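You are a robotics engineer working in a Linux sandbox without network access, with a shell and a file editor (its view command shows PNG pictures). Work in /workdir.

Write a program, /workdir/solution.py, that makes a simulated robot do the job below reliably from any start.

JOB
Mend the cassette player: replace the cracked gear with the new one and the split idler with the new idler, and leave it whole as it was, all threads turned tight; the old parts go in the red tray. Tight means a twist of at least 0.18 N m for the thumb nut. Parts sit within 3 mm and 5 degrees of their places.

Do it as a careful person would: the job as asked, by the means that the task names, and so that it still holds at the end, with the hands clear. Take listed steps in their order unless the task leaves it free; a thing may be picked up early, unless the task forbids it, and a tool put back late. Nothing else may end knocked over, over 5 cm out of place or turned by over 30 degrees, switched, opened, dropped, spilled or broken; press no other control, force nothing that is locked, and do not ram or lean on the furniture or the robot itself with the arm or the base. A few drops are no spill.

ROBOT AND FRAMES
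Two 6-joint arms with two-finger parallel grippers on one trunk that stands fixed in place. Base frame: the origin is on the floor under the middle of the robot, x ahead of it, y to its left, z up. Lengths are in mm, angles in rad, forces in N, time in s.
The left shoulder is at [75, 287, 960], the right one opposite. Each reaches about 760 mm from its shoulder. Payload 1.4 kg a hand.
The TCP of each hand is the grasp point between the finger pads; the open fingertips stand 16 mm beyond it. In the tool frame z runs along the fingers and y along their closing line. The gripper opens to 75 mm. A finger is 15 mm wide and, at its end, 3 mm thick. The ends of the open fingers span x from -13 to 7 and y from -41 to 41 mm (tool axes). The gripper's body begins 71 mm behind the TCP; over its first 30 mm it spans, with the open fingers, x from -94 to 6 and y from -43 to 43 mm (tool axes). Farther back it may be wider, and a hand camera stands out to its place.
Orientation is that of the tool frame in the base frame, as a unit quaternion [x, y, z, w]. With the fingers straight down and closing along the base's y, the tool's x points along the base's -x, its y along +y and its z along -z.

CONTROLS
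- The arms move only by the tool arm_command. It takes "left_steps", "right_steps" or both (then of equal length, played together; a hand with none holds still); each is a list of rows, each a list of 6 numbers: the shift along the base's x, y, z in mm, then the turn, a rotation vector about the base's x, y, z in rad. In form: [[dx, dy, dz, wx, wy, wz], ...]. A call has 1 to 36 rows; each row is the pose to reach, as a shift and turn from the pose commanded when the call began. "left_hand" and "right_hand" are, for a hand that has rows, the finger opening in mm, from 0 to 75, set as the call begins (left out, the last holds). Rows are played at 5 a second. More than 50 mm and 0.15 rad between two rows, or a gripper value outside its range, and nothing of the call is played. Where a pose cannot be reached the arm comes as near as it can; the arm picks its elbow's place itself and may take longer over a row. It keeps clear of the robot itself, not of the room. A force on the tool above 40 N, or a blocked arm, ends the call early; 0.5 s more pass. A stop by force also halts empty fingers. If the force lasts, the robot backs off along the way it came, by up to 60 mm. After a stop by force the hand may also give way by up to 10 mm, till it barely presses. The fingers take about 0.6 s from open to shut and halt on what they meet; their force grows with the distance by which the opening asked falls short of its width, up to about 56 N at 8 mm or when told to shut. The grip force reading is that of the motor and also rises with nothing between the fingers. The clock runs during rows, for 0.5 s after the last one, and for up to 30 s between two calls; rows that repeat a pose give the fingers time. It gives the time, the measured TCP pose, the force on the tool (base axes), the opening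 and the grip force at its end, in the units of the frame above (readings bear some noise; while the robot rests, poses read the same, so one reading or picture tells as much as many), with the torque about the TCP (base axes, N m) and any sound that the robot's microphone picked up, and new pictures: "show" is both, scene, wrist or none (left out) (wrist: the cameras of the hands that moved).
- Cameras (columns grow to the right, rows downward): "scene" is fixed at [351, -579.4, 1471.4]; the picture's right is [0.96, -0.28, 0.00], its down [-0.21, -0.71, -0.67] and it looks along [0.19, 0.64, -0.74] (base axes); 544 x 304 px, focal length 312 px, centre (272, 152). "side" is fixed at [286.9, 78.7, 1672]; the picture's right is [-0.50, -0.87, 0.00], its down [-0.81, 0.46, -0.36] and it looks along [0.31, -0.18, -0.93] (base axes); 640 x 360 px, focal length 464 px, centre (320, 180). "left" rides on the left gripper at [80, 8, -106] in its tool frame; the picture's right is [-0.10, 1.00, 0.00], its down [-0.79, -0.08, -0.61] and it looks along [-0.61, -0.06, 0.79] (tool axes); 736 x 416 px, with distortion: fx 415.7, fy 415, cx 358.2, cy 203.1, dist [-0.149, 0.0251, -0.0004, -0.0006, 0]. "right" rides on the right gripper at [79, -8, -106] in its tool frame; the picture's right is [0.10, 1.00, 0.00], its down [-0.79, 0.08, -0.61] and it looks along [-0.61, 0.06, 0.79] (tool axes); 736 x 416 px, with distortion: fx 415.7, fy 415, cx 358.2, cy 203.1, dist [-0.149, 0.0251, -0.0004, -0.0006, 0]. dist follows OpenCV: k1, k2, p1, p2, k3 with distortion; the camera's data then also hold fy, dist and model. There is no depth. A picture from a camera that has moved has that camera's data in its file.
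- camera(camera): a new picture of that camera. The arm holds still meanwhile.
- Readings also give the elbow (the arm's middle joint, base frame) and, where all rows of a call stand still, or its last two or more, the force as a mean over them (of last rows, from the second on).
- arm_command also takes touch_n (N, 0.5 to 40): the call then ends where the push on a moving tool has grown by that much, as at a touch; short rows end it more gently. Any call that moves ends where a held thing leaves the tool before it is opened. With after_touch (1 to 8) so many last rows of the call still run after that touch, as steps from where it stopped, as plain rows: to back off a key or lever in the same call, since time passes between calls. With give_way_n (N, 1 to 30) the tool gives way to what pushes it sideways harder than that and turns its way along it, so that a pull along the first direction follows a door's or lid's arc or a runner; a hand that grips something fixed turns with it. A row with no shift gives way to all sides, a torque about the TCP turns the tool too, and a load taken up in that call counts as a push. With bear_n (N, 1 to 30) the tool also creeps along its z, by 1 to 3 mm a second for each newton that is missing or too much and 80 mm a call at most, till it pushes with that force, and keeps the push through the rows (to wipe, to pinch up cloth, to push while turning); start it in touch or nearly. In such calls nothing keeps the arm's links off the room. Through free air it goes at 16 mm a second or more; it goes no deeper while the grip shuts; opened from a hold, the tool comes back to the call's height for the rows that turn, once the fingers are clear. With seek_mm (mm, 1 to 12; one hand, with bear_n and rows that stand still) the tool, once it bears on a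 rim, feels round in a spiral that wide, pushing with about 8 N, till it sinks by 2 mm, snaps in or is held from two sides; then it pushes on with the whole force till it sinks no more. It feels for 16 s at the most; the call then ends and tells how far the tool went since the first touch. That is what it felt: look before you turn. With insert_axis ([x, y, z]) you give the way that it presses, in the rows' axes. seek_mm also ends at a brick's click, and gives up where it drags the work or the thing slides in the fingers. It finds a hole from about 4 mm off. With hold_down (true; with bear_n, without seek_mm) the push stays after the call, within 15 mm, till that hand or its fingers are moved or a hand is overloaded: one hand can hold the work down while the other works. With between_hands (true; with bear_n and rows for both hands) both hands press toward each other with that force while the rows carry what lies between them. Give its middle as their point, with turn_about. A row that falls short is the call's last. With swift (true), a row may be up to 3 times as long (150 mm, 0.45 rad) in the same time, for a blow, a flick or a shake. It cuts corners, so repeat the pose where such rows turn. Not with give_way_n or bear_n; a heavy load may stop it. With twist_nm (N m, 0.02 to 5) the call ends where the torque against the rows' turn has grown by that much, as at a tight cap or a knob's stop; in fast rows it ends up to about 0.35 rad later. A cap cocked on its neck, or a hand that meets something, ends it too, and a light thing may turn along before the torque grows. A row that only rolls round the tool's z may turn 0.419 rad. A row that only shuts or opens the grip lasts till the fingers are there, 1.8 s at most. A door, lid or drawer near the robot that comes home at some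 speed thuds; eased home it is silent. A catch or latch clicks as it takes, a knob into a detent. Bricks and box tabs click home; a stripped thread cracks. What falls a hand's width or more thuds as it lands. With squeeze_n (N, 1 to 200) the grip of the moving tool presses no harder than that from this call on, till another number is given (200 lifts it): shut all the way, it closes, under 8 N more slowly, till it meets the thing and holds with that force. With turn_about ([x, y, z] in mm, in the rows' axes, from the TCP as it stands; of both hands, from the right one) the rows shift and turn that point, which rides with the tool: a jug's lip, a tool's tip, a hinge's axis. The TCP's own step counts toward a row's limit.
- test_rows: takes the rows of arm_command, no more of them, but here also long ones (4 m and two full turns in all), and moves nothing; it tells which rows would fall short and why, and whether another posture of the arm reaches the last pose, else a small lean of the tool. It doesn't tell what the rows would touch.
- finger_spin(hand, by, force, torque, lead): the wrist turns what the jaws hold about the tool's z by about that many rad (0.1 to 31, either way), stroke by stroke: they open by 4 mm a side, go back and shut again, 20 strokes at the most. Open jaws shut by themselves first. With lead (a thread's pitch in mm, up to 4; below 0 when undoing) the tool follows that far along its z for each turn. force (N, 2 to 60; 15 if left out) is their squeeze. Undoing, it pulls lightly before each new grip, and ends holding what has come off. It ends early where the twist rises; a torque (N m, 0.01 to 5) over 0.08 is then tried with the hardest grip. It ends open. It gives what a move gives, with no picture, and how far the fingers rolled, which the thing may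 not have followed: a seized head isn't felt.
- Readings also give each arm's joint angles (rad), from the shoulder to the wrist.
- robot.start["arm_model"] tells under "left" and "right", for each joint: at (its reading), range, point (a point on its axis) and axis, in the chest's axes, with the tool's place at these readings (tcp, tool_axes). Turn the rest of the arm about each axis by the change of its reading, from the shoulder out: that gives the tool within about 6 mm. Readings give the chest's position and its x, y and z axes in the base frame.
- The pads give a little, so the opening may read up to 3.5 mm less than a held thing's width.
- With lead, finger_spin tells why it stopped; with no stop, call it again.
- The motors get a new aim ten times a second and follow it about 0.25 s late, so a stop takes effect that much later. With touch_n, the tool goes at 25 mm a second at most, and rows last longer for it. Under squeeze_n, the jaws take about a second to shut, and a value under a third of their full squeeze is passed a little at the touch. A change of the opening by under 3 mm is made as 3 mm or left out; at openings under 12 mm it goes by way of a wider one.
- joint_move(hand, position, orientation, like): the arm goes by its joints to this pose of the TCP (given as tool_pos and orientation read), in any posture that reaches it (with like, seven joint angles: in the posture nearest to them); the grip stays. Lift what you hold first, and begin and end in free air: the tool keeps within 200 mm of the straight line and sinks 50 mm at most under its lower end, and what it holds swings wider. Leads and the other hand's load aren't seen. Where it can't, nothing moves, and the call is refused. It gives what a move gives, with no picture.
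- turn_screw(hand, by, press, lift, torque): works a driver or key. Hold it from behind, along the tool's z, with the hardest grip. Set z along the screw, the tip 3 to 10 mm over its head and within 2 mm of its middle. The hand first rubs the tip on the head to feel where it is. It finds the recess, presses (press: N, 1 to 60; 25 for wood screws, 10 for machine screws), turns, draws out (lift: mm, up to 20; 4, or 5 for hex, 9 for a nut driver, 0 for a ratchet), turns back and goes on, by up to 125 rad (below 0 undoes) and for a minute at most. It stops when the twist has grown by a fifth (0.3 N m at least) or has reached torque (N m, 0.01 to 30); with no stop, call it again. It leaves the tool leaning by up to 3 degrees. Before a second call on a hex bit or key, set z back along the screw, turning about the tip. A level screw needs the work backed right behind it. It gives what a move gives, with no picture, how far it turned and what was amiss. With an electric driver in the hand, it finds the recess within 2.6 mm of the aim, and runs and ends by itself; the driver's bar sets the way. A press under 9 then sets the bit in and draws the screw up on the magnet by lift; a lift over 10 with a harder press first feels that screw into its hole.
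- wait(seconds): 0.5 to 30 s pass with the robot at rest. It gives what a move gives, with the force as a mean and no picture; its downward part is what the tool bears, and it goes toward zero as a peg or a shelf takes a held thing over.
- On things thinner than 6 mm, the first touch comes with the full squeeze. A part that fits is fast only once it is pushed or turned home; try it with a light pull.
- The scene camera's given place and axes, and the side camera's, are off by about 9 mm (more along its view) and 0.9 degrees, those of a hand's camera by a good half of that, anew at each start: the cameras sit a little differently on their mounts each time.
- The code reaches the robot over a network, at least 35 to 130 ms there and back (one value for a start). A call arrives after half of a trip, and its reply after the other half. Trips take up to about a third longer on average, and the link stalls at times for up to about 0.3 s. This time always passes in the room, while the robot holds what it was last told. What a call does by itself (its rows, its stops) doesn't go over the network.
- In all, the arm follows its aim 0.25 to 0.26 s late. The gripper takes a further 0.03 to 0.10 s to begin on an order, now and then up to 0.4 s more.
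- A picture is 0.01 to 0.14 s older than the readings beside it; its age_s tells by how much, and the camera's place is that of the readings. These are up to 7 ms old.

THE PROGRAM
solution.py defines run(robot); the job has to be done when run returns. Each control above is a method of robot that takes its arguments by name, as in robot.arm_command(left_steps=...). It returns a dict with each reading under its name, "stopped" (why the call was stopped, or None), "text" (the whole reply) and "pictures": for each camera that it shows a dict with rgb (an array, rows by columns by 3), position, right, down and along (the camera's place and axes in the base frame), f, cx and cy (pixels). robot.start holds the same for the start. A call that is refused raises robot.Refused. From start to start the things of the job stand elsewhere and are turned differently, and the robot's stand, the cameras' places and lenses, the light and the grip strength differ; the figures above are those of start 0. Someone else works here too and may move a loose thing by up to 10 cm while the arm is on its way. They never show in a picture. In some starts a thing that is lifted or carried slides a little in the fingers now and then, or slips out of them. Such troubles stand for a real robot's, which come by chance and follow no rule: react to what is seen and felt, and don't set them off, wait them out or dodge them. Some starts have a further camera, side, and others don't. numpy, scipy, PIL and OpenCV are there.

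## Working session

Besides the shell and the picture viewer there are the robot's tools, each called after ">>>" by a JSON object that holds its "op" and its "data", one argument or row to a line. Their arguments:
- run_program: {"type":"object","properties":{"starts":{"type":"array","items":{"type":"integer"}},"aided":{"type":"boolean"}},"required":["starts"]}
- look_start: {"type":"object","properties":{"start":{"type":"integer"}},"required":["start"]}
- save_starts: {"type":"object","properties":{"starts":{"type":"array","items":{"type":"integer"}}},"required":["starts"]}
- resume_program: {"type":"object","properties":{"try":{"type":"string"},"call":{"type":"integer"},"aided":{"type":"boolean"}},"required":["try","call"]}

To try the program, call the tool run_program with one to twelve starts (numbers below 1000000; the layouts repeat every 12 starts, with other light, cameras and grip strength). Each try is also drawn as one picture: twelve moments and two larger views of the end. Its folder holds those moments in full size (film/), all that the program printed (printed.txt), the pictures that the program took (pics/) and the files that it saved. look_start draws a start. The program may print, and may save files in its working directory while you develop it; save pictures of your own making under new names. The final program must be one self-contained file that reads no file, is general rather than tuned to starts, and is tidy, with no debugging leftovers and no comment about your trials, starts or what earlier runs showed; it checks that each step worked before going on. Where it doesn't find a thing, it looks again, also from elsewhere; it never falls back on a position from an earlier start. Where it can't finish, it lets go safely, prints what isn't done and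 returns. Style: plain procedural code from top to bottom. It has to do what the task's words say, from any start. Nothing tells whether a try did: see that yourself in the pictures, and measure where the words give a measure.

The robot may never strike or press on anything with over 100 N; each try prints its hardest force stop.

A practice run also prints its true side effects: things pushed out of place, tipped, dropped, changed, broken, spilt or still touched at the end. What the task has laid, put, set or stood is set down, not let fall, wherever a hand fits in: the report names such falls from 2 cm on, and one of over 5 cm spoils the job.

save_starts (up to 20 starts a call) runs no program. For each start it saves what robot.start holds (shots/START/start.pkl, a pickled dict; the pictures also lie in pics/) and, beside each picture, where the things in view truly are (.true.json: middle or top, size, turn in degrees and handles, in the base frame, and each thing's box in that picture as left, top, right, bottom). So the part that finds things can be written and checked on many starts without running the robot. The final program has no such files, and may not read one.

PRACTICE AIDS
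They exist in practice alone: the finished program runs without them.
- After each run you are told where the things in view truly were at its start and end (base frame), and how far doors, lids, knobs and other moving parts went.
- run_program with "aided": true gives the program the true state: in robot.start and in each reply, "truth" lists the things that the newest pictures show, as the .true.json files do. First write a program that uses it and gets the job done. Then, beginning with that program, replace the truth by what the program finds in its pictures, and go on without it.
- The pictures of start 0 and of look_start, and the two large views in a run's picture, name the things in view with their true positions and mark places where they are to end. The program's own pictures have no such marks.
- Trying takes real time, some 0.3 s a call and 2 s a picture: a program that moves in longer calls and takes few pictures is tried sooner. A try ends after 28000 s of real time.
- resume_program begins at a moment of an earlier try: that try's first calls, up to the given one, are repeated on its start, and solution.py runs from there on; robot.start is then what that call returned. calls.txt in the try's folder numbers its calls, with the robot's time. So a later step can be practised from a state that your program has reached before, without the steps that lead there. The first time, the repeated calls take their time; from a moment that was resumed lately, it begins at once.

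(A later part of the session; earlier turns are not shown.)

```bash
cd /workdir; sed -n 420,650p src2/c.py; cat src2/x_slip.py
```

```text
    def cost(arm, yaw, pitch):
        poses = [blend(job.player, target, share) @ hold(yaw, pitch) for share in (0, .5, 1)]
        return sum(reach_cost(arm, raised(T, up)) for T in poses for up in (0, 60)) + 6 * abs(pitch)

    if apart(job.player, target) < 15:
        return
    ways = [(arm, yaw, pitch) for arm in job.arms for yaw in (0, np.pi) for pitch in np.arange(-.1, .55, .1)]
    arm, yaw, pitch = min(ways, key=lambda way: cost(*way))
    log('shift', arm.side, yaw, pitch, cost(arm, yaw, pitch), gap(job.player, target) * DEG)  # dev
    use(arm)
    travel(arm, high(arm.player @ hold(yaw, pitch)), 40)
    for hover, pace, lower in ((38, 15, 28), (8, 8, 0)):
        glide(arm, raised(arm.player @ hold(yaw, pitch), hover), pace)
        look(arm)
        settle(arm, raised(arm.player @ hold(yaw, pitch), lower), 1.5)
    grip(arm, job.bar, 45)
    held, floor = inv(tool_pose(arm)) @ arm.player, tool_pose(arm)[2, 3]
    for step in range(14):
        for _ in range(10):
            if tool_pose(arm)[2, 3] < floor + 4 and lead(arm)[2] < 45:
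                play(arm, [[0, 0, 5, 0, 0, 0]])
        view = snap(arm)
        arm.player = tool_pose(arm) @ held
        see_player(arm, view)
        job.player, held = level(arm.player), inv(tool_pose(arm)) @ arm.player
        log('  drag', gap(arm.player, target) * DEG, 'lead', lead(arm) * DEG, 'up %.1f q2 %.2f' % (tool_pose(arm)[2, 3] - floor, joints(arm)[2]), DEV.player())  # dev
        if apart(job.player, target) < 7 + step:
            break
        move = gap(job.player, target)
        share = 1 / max(1, np.linalg.norm(move[:2]) / (45 - .8 * min(35, np.linalg.norm(lead(arm)[:2]))),
                        abs(move[5]) / .25)
        sweep(arm, [blend(job.player, target, s) @ inv(job.player) @ tool_pose(arm) for s in np.linspace(0, share, 9)])
    relax(arm)
    log('  down %.1f' % (tool_pose(arm)[2, 3] - floor), lead(arm) * DEG, DEV.player())  # dev
    fingers(arm, 40)
    rise(arm)
    look(arm)
    place_player(job, arm.player)


def arm_for(job, part, other):
    """The arm that holds the part, or else the one that best reaches both its seat and that other pose."""
    seat = job.player @ part.seat
    able = holders(job, part) or [arm for arm in job.arms if distance(arm, seat) < (480 if part.threaded else 520)]
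    return min(able or [nearest_arm(job, seat)], key=lambda arm: max(distance(arm, seat), distance(arm, other)))


def fetch(arm, part, goal, upright=False):
    """Get the part into this hand; if it is too far off, the other hand first lays it within reach."""
    if arm.part is part:
        return
    job, pitches = arm.job, np.arange(0 if pose_of(arm, part)[2, 2] > .9 else -.6, .65, .1)
    helper = nearest_arm(job, pose_of(arm, part))
    if distance(arm, pose_of(arm, part)) > (490 if upright else 545) and (helper is not arm or upright):
        spot = free_spot(job, part, [helper, arm])
        take(helper, part, spot, pitches)
        lay(helper, spot)
    take(arm, part, goal, [0] if upright else pitches)


def prepare(job, _):
    """Calibrate both arms and find everything."""
    job.player = None
    views = survey(job.right) + survey(job.left)
    job.start = job.player
    map_table(job, views)
    tray = job.trays['blue'].pose
    for part in job.new:
        part.place = pick_out(job, views[-4:], part, tray[:3, 3])
        if part.place is None:
            part.place = search(job, part, tray)


def park(job, part):
    """Take a part off the player and lay it on the table."""
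    if all(nut.fitted and nut.up < LOW for nut in job.nuts):
        shift_player(job, work_place(job))
    arm = arm_for(job, part, job.player @ part.seat if part.fitted else part.place)
    spot = free_spot(job, part, [arm])
    if part.threaded and part.fitted:
        unscrew(arm, part)
    elif part.fitted or arm.part or not lies_flat(job, part):
        fetch(arm, part, spot)
    if arm.part:
        lay(arm, spot)


def scrap(job, part):
    """Lay an old part in the red tray."""
    tray = job.trays['red']
    arm, = holders(job, part) or [nearest_arm(job, tray.pose)]
    spot = free_spot(job, part, [arm], tray)
    fetch(arm, part, spot)
    lay(arm, spot, in_tray=True)


def mount(job, part):
    """Put a part in its place in the player, and tighten it if it is a nut."""
    if not part.fitted and not lies_flat(job, part):
        park(job, part)
    if part.lie != 'upright':
        turn_over(job, part)
    seat = job.player @ part.seat
    arm = arm_for(job, part, seat if part.fitted else part.place)
    if not part.fitted:
        fetch(arm, part, seat, upright=part.threaded)
        if part.threaded:
            start_thread(arm)
        else:
            fit_on(arm)
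    if part.threaded and not do_up(arm, part):
        unscrew(arm, part)
        raise Surprise('way')


def check_scrap(job, part):
    """Look that an old part lies in the red tray, and lay it there again if it doesn't."""
    view = look_at(nearest_arm(job, part.place), part.place[:3, 3], 0, -.1, 240)
    part.place = see_part(view, part, part.place, LYING)
    rgb, seen, _ = top_view(view, part.place[:3, 3], (part.size / 2 + 15,) * 2, 2.0)
    tray = job.trays['red']
    log('check', part.name, coloured(rgb, 'red')[seen].sum() / seen.sum(), box_distance(tray.pose, tray.box, part.place[:2, 3]))  # dev
    if coloured(rgb, 'red')[seen].sum() < .3 * seen.sum() or box_distance(tray.pose, tray.box, part.place[:2, 3]) > 0:
        job.trays['red'] = find_tray(job, 'red')
        scrap(job, part)
        raise Surprise('way')


def put_back(job, _):
    """Move the player back to about where it stood, if that place is still free."""
    away = apart(job.player, job.start)
    target = blend(job.start, job.player, 22 / max(away, 22))
    if away > 40 and elbow_room(job, box_rim(target, BODY)).min() > -5:
        shift_player(job, target)


def free_hand(arm):
    """Stop pushing, let go of anything but a loose part, and go straight up."""
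    if arm.part and (arm.part.fitted or width(arm) < arm.part.size - 6):
        arm.part.place, arm.part = tool_pose(arm) @ arm.held, None
    relax(arm)
    if arm.shut and not arm.part and width(arm) > 3:
        fingers(arm, min(75, width(arm) + 14))
    rise(arm)


def recover(job, part, what):
    """After a surprise, free the hand and find again what was not as expected."""
    arm = job.busy
    log('SURPRISE', what, where(arm) if arm.player is not None else '', DEV.truth(part))  # dev
    free_hand(arm)
    if job.start is None or what == 'lie':
        return
    if what == 'tray':
        job.trays['red'] = find_tray(job, 'red', arm)
    elif what == 'player' or part is None:
        place_player(job, find_player(arm)[0])
    elif not arm.part:
        last, seat = pose_of(arm, part), job.player @ part.seat
        taken = any(p.fitted and np.allclose(p.seat, part.seat) for p in other_parts(job, part))
        if not taken and np.linalg.norm(last[:2, 3] - seat[:2, 3]) < 30:
            part.place = last
            look_at(nearest_arm(job, seat), seat[:3, 3], 0, 0, 190)
            if sits(job.busy, part):
                return
        part.fitted = False
        part.place = search(job, part, last)


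def persist(job, step, part):
    """Do a step, and after each surprise recover and do it again."""
    what = None
    for _ in range(14):
        try:
            if what:
                recover(job, part, what)
            return step(job, part)
        except Surprise as surprise:
            what = surprise.args[0]
    raise Trouble(f'the {what} was again and again not as expected')


def withdraw(job):
    """Set down whatever is still held and take both hands away."""
    for attempt in range(8):
        try:
            arm = job.busy
            free_hand(arm)
            if arm.part and attempt < 5:
                lay(arm, free_spot(job, arm.part, [arm]))
            for arm in job.arms:
                home(arm)
            return
        except Surprise:
            continue


def new_job(robot):
    job = SimpleNamespace(robot=robot, reply=robot.start, player=None, start=None, trays={})
    DEV.job = job  # dev
    job.left, job.right = job.arms = [new_arm(job, side) for side in ('left', 'right')]
    job.busy = job.right
    describe_player(job)
    return job


def run(robot):
    job = new_job(robot)
    steps = [('find the things', prepare, None)]
    steps += [(f'take off the {part.name}', park, part) for part in job.nuts + [job.bar, job.reel]]
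    for old, new in zip(job.old, job.new):
        steps += [(f'put the {old.name} in the red tray', scrap, old), (f'fit the {new.name}', mount, new)]
    steps += [(f'put back the {part.name}', mount, part) for part in [job.reel, job.bar]]
    steps += [(f'screw the {nut.name} on tight', mount, nut) for nut in job.nuts]
    steps += [(f'check the {part.name} in the red tray', check_scrap, part) for part in job.old]
    steps += [('move the player back', put_back, None)]
    for index, (_, step, part) in enumerate(steps):
        try:
            persist(job, step, part)
        except Trouble as trouble:
            print(f'Stopped: {trouble}. Not done:', '; '.join(text for text, _, _ in steps[index:]) + '.')
            break
    withdraw(job)

_play = play
SLIP = SimpleNamespace(rng=None, n=0)
def play(arm, rows, opening=None, **options):
    rows = np.array(rows, float)
    if SLIP.rng is None:
        SLIP.rng = np.random.default_rng(int(abs(arm.job.robot.start['pictures']['left']['position'][0]) * 1000) + 1)
    part = arm.part
    if (part and opening is None and not part.fitted and np.linalg.norm(rows[-1, :3]) > 9 and len(rows) > 1
            and SLIP.n < 4 and DEV.step > 0 and SLIP.rng.random() < .045):
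        SLIP.n += 1
        k = SLIP.rng.integers(1, len(rows))
        _play(arm, rows[:k], None, **options)
        T = inv(arm.player) @ tool_pose(arm) @ arm.held
        _play(arm, [np.zeros(6), gap(shifted(np.eye(4), rows[k - 1]), shifted(np.eye(4), rows[k]))], part.size + 6, **options)
        r = arm.job.robot.arm_command(right_steps=[[0] * 6] * 3, show='scene')
        arm.job.reply = r
        DEV.calls += 1
        log('SLIP', part.name, T[:3, 3], DEV.truth(part))
        _play(arm, straight([0, 0, 10, 0, 0, 0], 2))
        _play(arm, np.zeros((1, 6)), 0)
        return arm.job.reply
    return _play(arm, rows, opening, **options)
```

```bash
cd /workdir; cat src2/a.py
```

```text
"""Mend the cassette player: swap its gear and idler, close it up tight and put the old parts in the red tray.

Lengths are in mm and angles in rad, and a pose is a 4 x 4 matrix. The arms read their own poses only roughly, so each
arm first calibrates itself on the player, and every grasp and insertion is aimed with the hand camera by fitting the
outlines of the things to the picture. A step that meets a surprise frees the hand, looks again and starts over.
"""
from itertools import product
from types import SimpleNamespace

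import cv2
import numpy as np
from scipy.ndimage import gaussian_filter1d
from scipy.optimize import least_squares
from scipy.spatial import cKDTree
from scipy.spatial.transform import Rotation

TABLE = 740.0                 # height of the table top
CLEAR = TABLE + 118           # the TCP travels at this height or above
PLATE = 32.0                  # height of the player's deck plate over the table
CASE = (-160, 90, -70, 70)    # the player's case about the reel's axis: x from, to, y from, to
KEYS = (-72, 70, -88, -70)    # its row of keys
BODY = (-160, 90, -88, 70)    # both together
MOTOR = (-39, 46.8, 46)       # the top of its motor
TRAYS = {'red': (160, 130, 25), 'blue': (240, 170, 12)}
JOINTS = [0, 1, 3, 4, 5, 6]   # the joints that move, among the seven readings
FLEX = 1.5                    # how far the arm bends under a light touch
THREAD = 6.0                  # how far a thumb nut runs on its stud
LOW = 1.9                     # a thumb nut that seems no farther up than this may be on its seat
REACH = 452                   # farthest from the shoulder that an upright hand can swing round a thumb nut
TIGHT = 0.34                  # twist for the thumb nuts in N m, well over the 0.18 that is asked
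TIPPING = (-.66, .82)         # least and greatest pitch of a hand whose fingertips are on the table
FULL = 200                    # squeeze_n that leaves the grip unlimited

# Colour of a thing against its surroundings, as a direction in RGB; ANY takes every contrast.
ANY, LIGHT, DARK = (0, 0, 0), (.58, .58, .58), (-.58, -.58, -.58)
BRASS, BLUE, GREEN, STEEL = (.9, .3, -1.2), (-1., -.2, 1.2), (-1., 1.2, -.6), (-.4, .2, 1.2)

# How far a thing may be from where it is expected: along x, y, z and about them.
ROUGHLY = (15, 15, 15, .07, .07, .07)
LYING = (6, 6, 1.5, .004, .004, .08)
LEANING = (8, 8, 8, .2, .2, .08)
FLAT = (4, 4, .1, .003, .003, .05)
PINNED = (.4, .4, 4, .01, .01, .01)
IN_HAND = (2, 2, 1.5, .02, .02, .03)

# Outline of a finger in the tool frame, with y counted from its pad.
FINGER = np.array([[-31.5, .6, -18.4], [-5.2, -.05, 14.6], [5.6, .35, 16],
                   [6.75, 2.6, 15.2], [6.8, 7.4, -12], [6.9, 12.6, -24.9]])


class Surprise(Exception):
    """The 'part', its 'lie', the 'player', the 'tray' or the 'way' is not as expected; the step can be tried again."""


class Trouble(Exception):
    """The job cannot go on."""


# ---------------------------------------------------------------- poses

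inv = np.linalg.inv


def frame(place=(0, 0, 0), turn=(0, 0, 0)):
    T = np.eye(4)
    T[:3, :3] = cv2.Rodrigues(np.array(turn, float))[0]
    T[:3, 3] = place
    return T


def put(T, points):
    return np.asarray(points, float) @ T[:3, :3].T + T[:3, 3]


def gap(A, B):
    """Shift and turn, in the outer axes, that lead from pose A to pose B."""
    return np.r_[B[:3, 3] - A[:3, 3], Rotation.from_matrix(B[:3, :3] @ A[:3, :3].T).as_rotvec()]


def shifted(T, move):
    return frame(T[:3, 3] + move[:3], move[3:]) @ frame(-T[:3, 3]) @ T


def blend(A, B, share):
    return shifted(A, gap(A, B) * share)


def raised(T, by):
    return frame([0, 0, by]) @ T


def spun(T, angle):
    return T @ frame(turn=[0, 0, angle])


def heading(T):
    return np.arctan2(T[1, 0], T[0, 0])


def level(T, height=TABLE):
    return frame([*T[:2, 3], height], [0, 0, heading(T)])


def apart(A, B):
    """About how far the rim of the player moves between two poses."""
    move = gap(A, B)
    return np.linalg.norm(move[:2]) + 150 * abs(move[5])


def down(place, yaw, pitch=0.0):
    """Tool pose with the fingers down, their tips tilted by pitch toward the direction yaw."""
    return frame(place, [0, 0, yaw]) @ frame(turn=[0, -pitch, 0]) @ np.diag([-1., 1, -1, 1])


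def at_height(xy, z):
    return np.c_[xy, np.broadcast_to(z, len(xy))]


# ---------------------------------------------------------------- shapes of the things

def drum(x, y, radius, z0, z1, tint=None, count=None):
    """Upright cylinder, as points on its outline with their outward normals; without a tint it only hides things."""
    angles = np.linspace(0, 2 * np.pi, count or int(10 + 2.5 * radius), endpoint=False)
    out = np.c_[np.cos(angles), np.sin(angles)]
    return dict(xy=[x, y] + radius * out, out=out, z0=z0, z1=z1, tint=tint)


def face(x, radius, z, tint, count=None):
    """Round patch or hole on top of a part."""
    return drum(x, 0, radius, z + .02, z + .02, tint, count)


def slab(x0, x1, y0, y1, z0, z1, tint=None):
    corners = np.array([[x0, y0], [x1, y0], [x1, y1], [x0, y1], [x0, y0]], float)
    xy, out = [], []
    for a, b in zip(corners, corners[1:]):
        length = np.linalg.norm(b - a)
        way, count = (b - a) / length, int(2 + length / 3)
        xy.append(np.linspace(a + way, b - way, count))
        out.append(np.tile([way[1], -way[0]], (count, 1)))
    return dict(xy=np.vstack(xy), out=np.vstack(out), z0=z0, z1=z1, tint=tint)


def wheel(radius, x0, x1, height, tint):
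    """Cylinder that lies along x, as the points of its two rims."""
    rim = drum(0, height, radius, 0, 0)['xy']
    return dict(rims=np.vstack([np.insert(rim, 0, x, 1) for x in (x0, x1)]), z1=height + radius, tint=tint)


def moved(solids, T):
    return [dict(s, xy=s['xy'] @ T[:2, :2].T + T[:2, 3], out=s['out'] @ T[:2, :2].T,
                 z0=s['z0'] + T[2, 3], z1=s['z1'] + T[2, 3]) for s in solids]


def box_rim(T, box, z=0.0):
    return put(T, at_height(slab(*box, 0, 0)['xy'][::2], z))


def box_distance(T, box, points):
    """Distance on the table from a box at pose T; below zero inside it."""
    xy = put(inv(T), at_height(np.atleast_2d(points)[:, :2], TABLE))[:, :2]
    beyond = np.maximum(np.array(box)[::2] - xy, xy - np.array(box)[1::2])
    return np.linalg.norm(np.maximum(beyond, 0), axis=1) + np.minimum(beyond.max(1), 0)


def new_part(name, solids, size, grip, seat, pin, along=0.0, threaded=False, fitted=True):
    """A part is size wide and is gripped with the fingertips grip over its foot, along from its middle.

    It belongs at seat in the player, over a pin whose top is at height pin. It is either fitted (a nut: up over its
    seat), or in a hand, or it lies at place; it is astray from when it was lost until it is laid down again.
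    """
    return SimpleNamespace(name=name, solids=solids, size=size, grip=grip, seat=frame(seat), pin=pin, along=along,
                           round=not along, threaded=threaded, fitted=fitted, lie='upright', up=0.0, place=None,
                           astray=False, wrong=[])


def shape_nut(nut, lie):
    """Give a thumb nut the shape and the grip that it has when it lies that way."""
    bore = face(0, 3.05, 14, DARK, 10)
    nut.lie, nut.round = lie, lie != 'on edge'
    nut.solids, nut.grip = {'upright': ([drum(0, 0, 12.6, 4, 14, BRASS), bore], 6.5),
                            'neck up': ([drum(0, 0, 12.6, 0, 10, BRASS), drum(0, 0, 7, 10, 14, ANY), bore], 1),
                            'on edge': ([wheel(12.6, -5, 5, 12.6, BRASS), wheel(7, -9, -5, 12.6, BRASS)], 7)}[lie]
    return nut


def describe_player(job):
    job.deck = [slab(-153.9, 83.7, -63.5, 63.4, 31.9, 31.9, LIGHT), slab(-150.8, -70.9, 12.1, 60, 31.9, 32.8, GREEN),
                drum(-118.8, -26, 30.9, 31.9, 36.1, DARK), drum(*MOTOR[:2], 13.6, PLATE, MOTOR[2])]
    job.deck += [drum(x, y, 2.3, 31.9, 33.2, STEEL) for x, y in ((76.2, -57), (-75.2, -56.9), (76, 57.8))]
    job.deck += [drum(x, 0, 5.8, 31.9, 53, BRASS) for x in (-65, 65)]
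    bar = [slab(-78, 78, -11, 11, 0, 8, ANY), face(-65, 3.7, 8, ANY), face(0, 3.1, 8, ANY), face(65, 3.7, 8, ANY)]
    bore = face(0, 2.55, 8.9, DARK, 16)
    gear = [drum(0, 0, 21.2, 0, 8.8), face(0, 21.2, 8.8, ANY), bore]
    idler = [drum(0, 0, 17.35, 0, 8.8, DARK), face(0, 12.05, 8.8, BRASS), bore]
    gear_seat, idler_seat = (-24, -22, 32.8), (20.5, 20.4, 33)
    job.nuts = [shape_nut(new_part(name, [], 25, 0, (x, 0, 61), 70.5, threaded=True), 'upright')
                for name, x in (('outer thumb nut', 65), ('inner thumb nut', -65))]
    job.bar = new_part('bridge bar', bar, 22, 1.5, (0, 0, 53), 70.5, along=14)
    job.reel = new_part('reel wheel', [drum(0, 0, 25.1, 10.5, 18.2, BLUE)], 50, 11, (0, 0, 33), 60)
    job.old = [new_part('cracked gear', [drum(0, 0, 21, 0, 8.7, BRASS)], 42, 1, gear_seat, 44.5),
               new_part('split idler', [drum(0, 0, 17.35, 0, 8.8, ANY), idler[1]], 35, 1, idler_seat, 44.5)]
    job.new = [new_part('new gear', gear, 42, 1, gear_seat, 44.5, fitted=False),
               new_part('new idler', idler, 35, 1, idler_seat, 44.5, fitted=False)]
    job.parts = job.nuts + [job.bar, job.reel] + job.old + job.new


def player_solids(job, doubted=None):
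    """The player and the parts that are fitted to it; a doubted part only hides things."""
    return job.deck + [dict(s, tint=None) if p is doubted else s
                       for p in job.parts if p.fitted for s in moved(p.solids, raised(p.seat, p.up))]


def pose_of(arm, part):
    return arm.player @ raised(part.seat, part.up) if part.fitted else part.place


def spine(part, T):
    """Points on top of a part such that discs of its width about them cover it."""
    return put(T, [[x, 0, part.solids[0]['z1']] for x in (np.linspace(-68, 68, 9) if part.along else [0])])


def other_parts(job, part):
    return [p for p in job.parts if p is not part and (p.fitted or p.place is not None)]


# ---------------------------------------------------------------- fitting outlines to a picture

def project(pic, points):
    """Pixels of points given in the camera's frame."""
    depth = np.maximum(points[..., 2], 1.0)
    x, y = points[..., 0] / depth, points[..., 1] / depth
    k1, k2, p1, p2, k3 = pic.get('dist', np.zeros(5))
    r2 = x * x + y * y
    gain = 1 + r2 * (k1 + r2 * (k2 + r2 * k3))
    u = x * gain + 2 * p1 * x * y + p2 * (r2 + 2 * x * x)
    v = y * gain + 2 * p2 * x * y + p1 * (r2 + 2 * y * y)
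    return np.stack([pic['f'] * u + pic['cx'], pic.get('fy', pic['f']) * v + pic['cy']], -1)


def paint(image, pixels, value, margin=7):
    hull = cv2.convexHull(np.clip(pixels, -3000, 3000).astype(np.int32))
    cv2.fillConvexPoly(image, hull, value)
    cv2.polylines(image, [hull], True, value, margin)


def outline(pic, T, solid):
    rims = solid['rims'] if 'rims' in solid else np.vstack([at_height(solid['xy'], solid[z]) for z in ('z0', 'z1')])
    return project(pic, put(T, rims))


def contour(pic, T, solid):
    """Points and tangents of the line that bounds a solid as the camera sees it."""
    if 'rims' not in solid:
        out = solid['out'] * np.sign(inv(T)[2, 3] - solid['z0'])
        heights = np.where(((inv(T)[:2, 3] - solid['xy']) * out).sum(1) > 0, solid['z0'], solid['z1'])
        return np.c_[at_height(solid['xy'], heights), at_height(out[:, ::-1] * [-1, 1], 0)]
    hull = cv2.convexHull(outline(pic, T, solid).astype(np.float32), clockwise=True, returnPoints=False)
    loop = solid['rims'][np.append(hull, hull[0])]
    run = np.r_[0, np.cumsum(np.linalg.norm(np.diff(loop, axis=0), axis=1))]
    points = np.transpose([np.interp(np.arange(0, run[-1], 2), run, values) for values in loop.T])
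    return np.c_[points, np.gradient(points, 2, axis=0)]


def edges(pic, T, solids, hidden):
    """Rows of point, tangent and tint for the outline points of solids at pose T that the camera can see."""
    top = np.full(hidden.shape, -1e4, np.float32)
    rows = []
    for s in sorted(solids, key=lambda s: s['z1']):
        paint(top, outline(pic, T, s), float(s['z1']))
        if s['tint'] is not None:
            line = contour(pic, T, s)
            rows.append(np.c_[line, np.tile([*s['tint'], s['z1']], (len(line), 1))])
    top[hidden] = 1e4
    rows = np.vstack(rows)
    pixels = project(pic, put(T, rows[:, :3]))
    inside = (pixels > 4).all(1) & (pixels < np.array(top.shape[::-1]) - 5).all(1)
    rows, (u, v) = rows[inside], pixels[inside].astype(int).T
    return rows[top[v, u] <= rows[:, 9] + .01]


def edge_hits(image, pixels, normals, tints, reach, span):
    """Offsets along each normal at which the colour steps the right way, and how much each of them counts."""
    offsets = np.arange(-reach, reach + .01, .5)
    profile = 0
    for aside in np.linspace(-span, span, 5):
        line = (pixels + aside * normals[:, ::-1] * [1, -1])[:, None] + offsets[:, None] * normals[:, None]
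        profile += cv2.remap(image, line.astype(np.float32), None, cv2.INTER_LINEAR, None, cv2.BORDER_REPLICATE) / 5
    slope = 2 * gaussian_filter1d(profile, 2.0, axis=1, order=1)
    step = np.where(tints[:, None].any(2), -(slope * tints[:, None]).sum(2), np.linalg.norm(slope, axis=2))
    step /= gaussian_filter1d(profile.mean(2), 4.0, axis=1) + 25
    before, here, after = step[:, :-2], step[:, 1:-1], step[:, 2:]
    peak = (here > before) & (here >= after) & (here > .012)
    fine = (before - after) / np.minimum(2 * (before - 2 * here + after), -1e-9)
    return offsets[1:-1] + .5 * np.clip(fine, -1, 1), peak * np.minimum(here / .06, 1) ** 2


def fit(pic, guess, edges_at, spread, reach, span=1.5):
    """Move a pose in the camera's frame until its edges lie on those of the picture, searching reach pixels wide.

    Gives the pose, the share of edge points that found an edge, and the information matrix.
    """
    image = pic['rgb'].astype(np.float32)
    prior = np.diag(1 / np.square(spread))
    x = np.zeros(6)
    while True:
        T = guess @ frame(x[:3], x[3:])
        rows = edges_at(T)
        if len(rows) < 8:
            return T, 0.0, prior
        pixels = project(pic, put(T, rows[:, :3]))
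        along = project(pic, put(T, rows[:, :3] + .1 * rows[:, 3:6])) - pixels
        normals = along[:, ::-1] * [-1, 1] / np.linalg.norm(along, axis=1, keepdims=True)
        nudged = [project(pic, put(guess @ frame(y[:3], y[3:]), rows[:, :3])) for y in x + 1e-4 * np.eye(6)]
        J = ((nudged - pixels) * normals).sum(2).T / 1e-4
        offsets, strength = edge_hits(image, pixels, normals, rows[:, 6:9], reach + 3, span)
        change = np.zeros(6)
        for sigma in np.geomspace(reach / 2, max(reach / 6, .6), 8):
            votes = strength * np.exp(-.5 * ((offsets - (J @ change)[:, None]) / sigma) ** 2)
            total = votes.sum(1)
            aim, weight = (votes * offsets).sum(1) / (total + 1e-9), total / (total + .15)
            information = J.T @ (J * weight[:, None]) / (2 * sigma) ** 2
            change = np.linalg.solve(information + prior, J.T @ (weight * aim) / (2 * sigma) ** 2 - prior @ x)
        x = x + change
        if reach <= 3:
            DEV.dbg = pic, pixels + normals * aim[:, None], weight  # dev
            return guess @ frame(x[:3], x[3:]), weight.mean(), information
        reach = max(3, reach / 2)


def fit_solids(view, solids, guess, spread, reach, span=1.5):
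    """As fit, for solids that are expected at a pose in the room."""
    T, quality, information = fit(view.pic, inv(view.cam) @ guess,
                                  lambda T: edges(view.pic, T, solids, view.hidden), spread, reach, span)
    return view.cam @ T, quality, information


def fit_part(view, part, guess, spread, reaches, doubt=.15):
    """Best pose and quality for a part; a fit that ignores its colours counts less by doubt."""
    plain = [dict(s, tint=s['tint'] and ANY) for s in part.solids]
    fits = []
    for reach in reaches:
        for solids, less in ((part.solids, 0), (plain, doubt)):
            T, quality, _ = fit_solids(view, solids, guess, spread, reach, 3)
            fits.append((T, quality - less))
            DEV.fits.append((quality - less, DEV.dbg, gap(guess, T)))  # dev
    DEV.best(part.name)  # dev
    return max(fits, key=lambda f: f[1])


def fit_loose(view, part, guess, spread, reaches=(10, 30)):
    """As fit_part, but a part that is astray may also lean on something."""
    if part.fitted or not part.astray:
        return fit_part(view, part, guess, spread, reaches)
    fits = [fit_part(view, part, level(guess, guess[2, 3]), spread, reaches)]
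    if part.lie != 'on edge':
        T, quality = fit_part(view, part, guess, LEANING, reaches)
        if T[2, 2] > min(.75, guess[2, 2] - .15) and -12 < T[2, 3] - guess[2, 3] < 25 and T[2, 3] > TABLE - 3:
            fits.append((T, quality - .08))
    return max(fits, key=lambda f: f[1])


def without(view, T, solids, margin=7):
    """The view without what solids at pose T hide."""
    mask = view.hidden.astype(np.uint8)
    for solid in solids:
        paint(mask, outline(view.pic, inv(view.cam) @ T, solid), 1, margin)
    return SimpleNamespace(pic=view.pic, cam=view.cam, hidden=mask > 0)


def finger_edges(opening):
    rows = []
    for side in (1, -1):
        corners = (FINGER + [0, opening / 2, 0]) * [1, side, 1]
        for a, b, count in zip(corners, corners[1:], (14, 5, 3, 12, 8)):
            way = (a - b) * side / np.linalg.norm(b - a)
            rows.append(np.c_[a + np.linspace(.12, .88, count)[:, None] * (b - a), np.tile([*way, *DARK], (count, 1))])
    return np.vstack(rows)


def finger_mask(pic, mount, opening):
    mask = np.zeros(pic['rgb'].shape[:2], np.uint8)
    root = np.array([FINGER[0], FINGER[4], [7, 0, -12], [7, 28, -58], [7, 30, -72], [-70, 0, -72], [7, 0, -72]])
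    pieces = [(piece + [0, opening / 2, 0]) * [1, side, 1] for piece in (FINGER[:5], root) for side in (1, -1)]
    for piece in pieces + [[[7, y, z] for y in np.linspace(-70, 70, 9) for z in (-59, -90)]]:
        paint(mask, project(pic, put(inv(mount), piece)), 1)
    return mask > 0


# ---------------------------------------------------------------- finding things in a picture

def top_view(view, centre, half, grain):
    """A level patch about centre as seen from above: its colours, where it is visible, and its points."""
    x, y = np.meshgrid(*(np.arange(-h, h + .01, grain) for h in half))
    points = np.stack([x, y, 0 * x], -1) + centre
    ahead = put(inv(view.cam), points)
    pixels = project(view.pic, ahead).astype(np.float32)
    seen = (cv2.remap((~view.hidden).astype(np.uint8), pixels, None, cv2.INTER_NEAREST) > 0) & (ahead[..., 2] > 20)
    blur = max(.3, .4 * grain * view.pic['f'] / np.linalg.norm(view.cam[:3, 3] - centre))
    smooth = cv2.GaussianBlur(view.pic['rgb'].astype(np.float32), (0, 0), blur)
    return cv2.remap(smooth, pixels, None, cv2.INTER_LINEAR, None, cv2.BORDER_REPLICATE), seen, points


def mosaic(views, centre, half, slant=9.0):
    """Median of the top views, each used only where its camera looks down steeply enough."""
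    layers = []
    for view in views:
        rgb, seen, points = top_view(view, np.array(centre, float), half, 3.0)
        seen &= np.linalg.norm(points[..., :2] - view.cam[:2, 3], axis=2) < slant * (view.cam[2, 3] - centre[2])
        layers.append(np.ma.array(rgb, mask=np.repeat(~seen[..., None], 3, 2)))
    return np.ma.median(np.ma.stack(layers), 0).filled(0), points


def hues(rgb):
    """Redness, blueness and brightness, little changed by the strength of the light."""
    r, g, b = np.moveaxis(np.asarray(rgb, np.float32), -1, 0)
    total = r + g + b + 30
    return np.stack([(r - g) / total, (b - (r + g) / 2) / total, .15 * np.log(total)], -1)


def coloured(rgb, name):
    r, g, b = np.moveaxis(rgb / (rgb.sum(-1, keepdims=True) + 30), -1, 0)
    return {'red': (r - g > .17) & (g - b < .06),
            'brass': (r - b > .17) & (g - b > .11) & (r - g > -.01) & (r - g < .15),
            'blue': (b - r > .11) & (b - g > .06),
            'green': (g - r > .07) & (g - b > .01)}[name]


def patches(mask, points):
    """The connected areas of a mask as points on the table, largest first."""
    mask = cv2.morphologyEx(mask.astype(np.uint8), cv2.MORPH_OPEN, np.ones((3, 3), np.uint8))
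    count, labels = cv2.connectedComponents(mask)
    return sorted((points[labels == k][:, :2] for k in range(1, count)), key=len, reverse=True)


def rectangle(points):
    centre, sides, angle = cv2.minAreaRect(points.astype(np.float32))
    return frame([*centre, TABLE], [0, 0, np.radians(angle + 90 * (sides[1] > sides[0]))]), np.sort(sides)[::-1]


def peaks(score, count, radius):
    found = []
    for _ in range(count):
        _, best, _, pixel = cv2.minMaxLoc(score)
        found.append((best, pixel))
        cv2.circle(score, pixel, radius, -1, -1)
    return found


def spot_player(view, centre):
    """Rough poses for the player, best first, from matching a coloured sketch of it at every turn."""
    grain, limit = 4.0, np.float32([.08, .1, 9])
    x, y = np.meshgrid(np.arange(-174, 105, grain), np.arange(-99, 85, grain))
    sketch = np.tile(np.float32([50, 100, 80]), x.shape + (1,))
    for x0, x1, y0, y1, colour in ((*CASE, (55, 55, 60)), (-154, 84, -63, 63, (130, 127, 108)),
                                   (-151, -71, 12, 60, (45, 105, 55)), (-72, -49, -88, -70, (170, 60, 60)),
                                   (-47, 70, -88, -70, (180, 180, 180))):
        sketch[(x > x0) & (x < x1) & (y > y0) & (y < y1)] = colour
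    for x0, y0, radius, colour in ((-119, -26, 31, (60, 60, 65)), (-24, -22, 21, (170, 140, 70)),
                                   (0, 0, 25, (100, 110, 135))):
        sketch[np.hypot(x - x0, y - y0) < radius] = colour
    sketch = cv2.GaussianBlur(np.clip(hues(sketch), -limit, limit), (0, 0), 1.0)
    rgb, seen, _ = top_view(view, centre, (440, 440), grain)
    scene = np.clip(hues(rgb), -limit, limit)
    scene[~seen] = scene[seen].mean(0) if seen.any() else 0
    middle = (len(scene) - 1) / 2
    found, poses = [], []
    for degrees in range(0, 360, 4):
        turned = cv2.warpAffine(scene, cv2.getRotationMatrix2D((middle, middle), degrees, 1), scene.shape[:2],
                                borderMode=cv2.BORDER_REPLICATE)
        for score, pixel in peaks(cv2.matchTemplate(turned, sketch, cv2.TM_CCOEFF_NORMED), 3, 12):
            origin = (np.array(pixel) - middle) * grain - [x[0, 0], y[0, 0]]
            found.append((score, frame(centre, [0, 0, np.radians(degrees)]) @ frame([*origin, -PLATE])))
    for _, T in sorted(found, key=lambda f: -f[0]):
        if len(poses) < 8 and all(apart(T, other) > 55 for other in poses):
            poses.append(T)
    return poses


def edge_field(rgb, blur):
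    """Edges as complex numbers: up to 1 in size, at twice the angle of their normal."""
    smooth = cv2.GaussianBlur(np.log(rgb + np.float32(25)), (0, 0), blur)
    slope = blur * (np.gradient(smooth, axis=1) + 1j * np.gradient(smooth, axis=0))
    return (slope ** 2).sum(2) / ((np.abs(slope) ** 2).sum(2) + .003)


def spot_part(view, part, centre, half):
    """Rough poses for a part that lies flat at the height of centre, from matching the directions of its edges."""
    grain = 1.5
    rgb, seen, points = top_view(view, np.add(centre, [0, 0, part.solids[0]['z1']]), (half, half), grain)
    field, found = edge_field(rgb, 1.0) * seen, []
    for yaw in np.arange(0, np.pi, .05) if part.along else [0]:
        rims = moved([s for s in part.solids if np.ptp(s['xy']) > 10], frame(turn=[0, 0, yaw]))
        cells = np.round(np.vstack([s['xy'] for s in rims]) / grain).astype(int)
        normals = np.vstack([s['out'] for s in rims]) @ [1, 1j]
        reach = np.abs(cells).max()
        kernel = np.zeros((2 * reach + 1,) * 2, complex)
        np.add.at(kernel, (cells[:, 1] + reach, cells[:, 0] + reach), normals ** 2 / len(normals))
        score = sum(cv2.filter2D(f(field).astype(np.float32), -1, f(kernel), borderType=cv2.BORDER_CONSTANT)
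                    for f in (np.real, np.imag))
        found += [(best, frame([*points[v, u, :2], centre[2]], [0, 0, yaw])) for best, (u, v) in peaks(score, 5, 8)]
    return [T for score, T in sorted(found, key=lambda f: -f[0]) if score > .3]


def spot_leaning(views, part, centre):
    """Rough poses for a round part at any tilt near centre, from matching its rim with the edges in all the views."""
    grain, solid = 2.5, part.solids[0]
    points = np.stack(np.mgrid[-110:110:grain, -110:110:grain, -15:105:grain], -1) + [*centre[:2], TABLE]
    fields, found = [], []
    for view in views:
        u, v = np.moveaxis(project(view.pic, put(inv(view.cam), points)).round().astype(int), -1, 0)
        field = np.pad(edge_field(view.pic['rgb'], 2.5) * ~view.hidden, 1).astype(np.complex64)
        fields.append(field[np.clip(v + 1, 0, field.shape[0] - 1), np.clip(u + 1, 0, field.shape[1] - 1)])
    for tilt, count in ((0, 1), (.35, 6), (.7, 11), (1.05, 15)):
        for way in np.arange(count) * 2 * np.pi / count:
            T = frame(centre, [0, 0, way]) @ frame(turn=[0, tilt, 0]) @ frame([0, 0, -solid['z0']])
            score = 0
            for view, field in zip(views, fields):
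                rim = contour(view.pic, inv(view.cam) @ T, solid)[::len(solid['xy']) // 18]
                here, ahead = (project(view.pic, put(inv(view.cam) @ T, rim[:, :3] + by * rim[:, 3:])) for by in (0, 1))
                turns = np.exp(-2j * np.angle((ahead - here) @ [1, 1j])).astype(np.complex64)
                cells = np.round((put(T, rim[:, :3]) - centre) / grain).astype(int)
                score -= sum(np.roll((field * turn).real, -cell, (0, 1, 2)) for turn, cell in zip(turns, cells)) / len(rim)
            best = score.max(2) / len(views)
            found += [(value, frame(points[v, u, score[v, u].argmax()] - centre) @ T) for value, (u, v) in peaks(best, 4, 5)]
    DEV.found = sorted(found, key=lambda f: -f[0])  # dev
    return [T for _, T in sorted(found, key=lambda f: -f[0])]


def in_sight(view, part, T):
    """Share of the outline of a part at pose T that is in the picture and not hidden."""
    pixels = outline(view.pic, inv(view.cam) @ T, part.solids[0]).astype(np.float32)
    return cv2.remap((~view.hidden).astype(np.uint8), pixels[None], None, cv2.INTER_NEAREST).mean()


def shows_holes(view, T):
    """Whether dark holes show where a bridge bar at pose T has them, which tells it from other straight edges."""
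    count = 0
    for hole in put(T, [[x, 0, 8] for x in (-65, 0, 65)]):
        rgb, seen, points = top_view(view, hole, (9, 9), 1.0)
        light, radius = rgb.sum(2), np.linalg.norm(points - hole, axis=2)
        ring, middle = light[np.abs(radius - 7.5) < 1], light[radius < 4]
        count += seen.all() and np.percentile(ring, 10) > 1.4 * np.percentile(middle, 25)
    return count >= 2


def spot_brass(view, player, centre, half):
    """Rough poses for brass things of a thumb nut's size at the height of centre, apart from the player's works."""
    view = without(view, player, [slab(-76, 76, -44, 14, PLATE, 72)])
    rgb, seen, points = top_view(view, np.add(centre, [0, 0, 9]), (half, half), 1.5)
    return [frame([*patch.mean(0), centre[2]]) for patch in patches(coloured(rgb, 'brass') & seen, points)
            if 110 < len(patch) < 450 and np.ptp(patch, axis=0).max() < 45]


def spot_tray(views, name):
    """The tray of that colour, or None."""
    length, breadth, height = TRAYS[name]
    for slant in (1.0, 1.4):
        rgb, points = mosaic(views, [450, 0, TABLE + height], (360, 600), slant)
        for patch in patches(coloured(rgb, name), points)[:3]:
            T, sides = rectangle(patch)
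            log('tray', name, slant, T[:2, 3], sides)  # dev
            if np.abs(sides - [length, breadth]).max() < 17:
                return SimpleNamespace(pose=T, box=np.array([-length, length, -breadth, breadth]) / 2, height=height)
    return None


def red_under(view, part, place):
    """Whether the red tray's floor shows at and around place."""
    rgb, seen, _ = top_view(view, place[:3, 3], (part.size / 2 + 8,) * 2, 2.0)
    log('   red', coloured(rgb, 'red')[seen].sum(), seen.sum(), seen.size)  # dev
    return coloured(rgb, 'red')[seen].sum() >= .6 * seen.sum()
```

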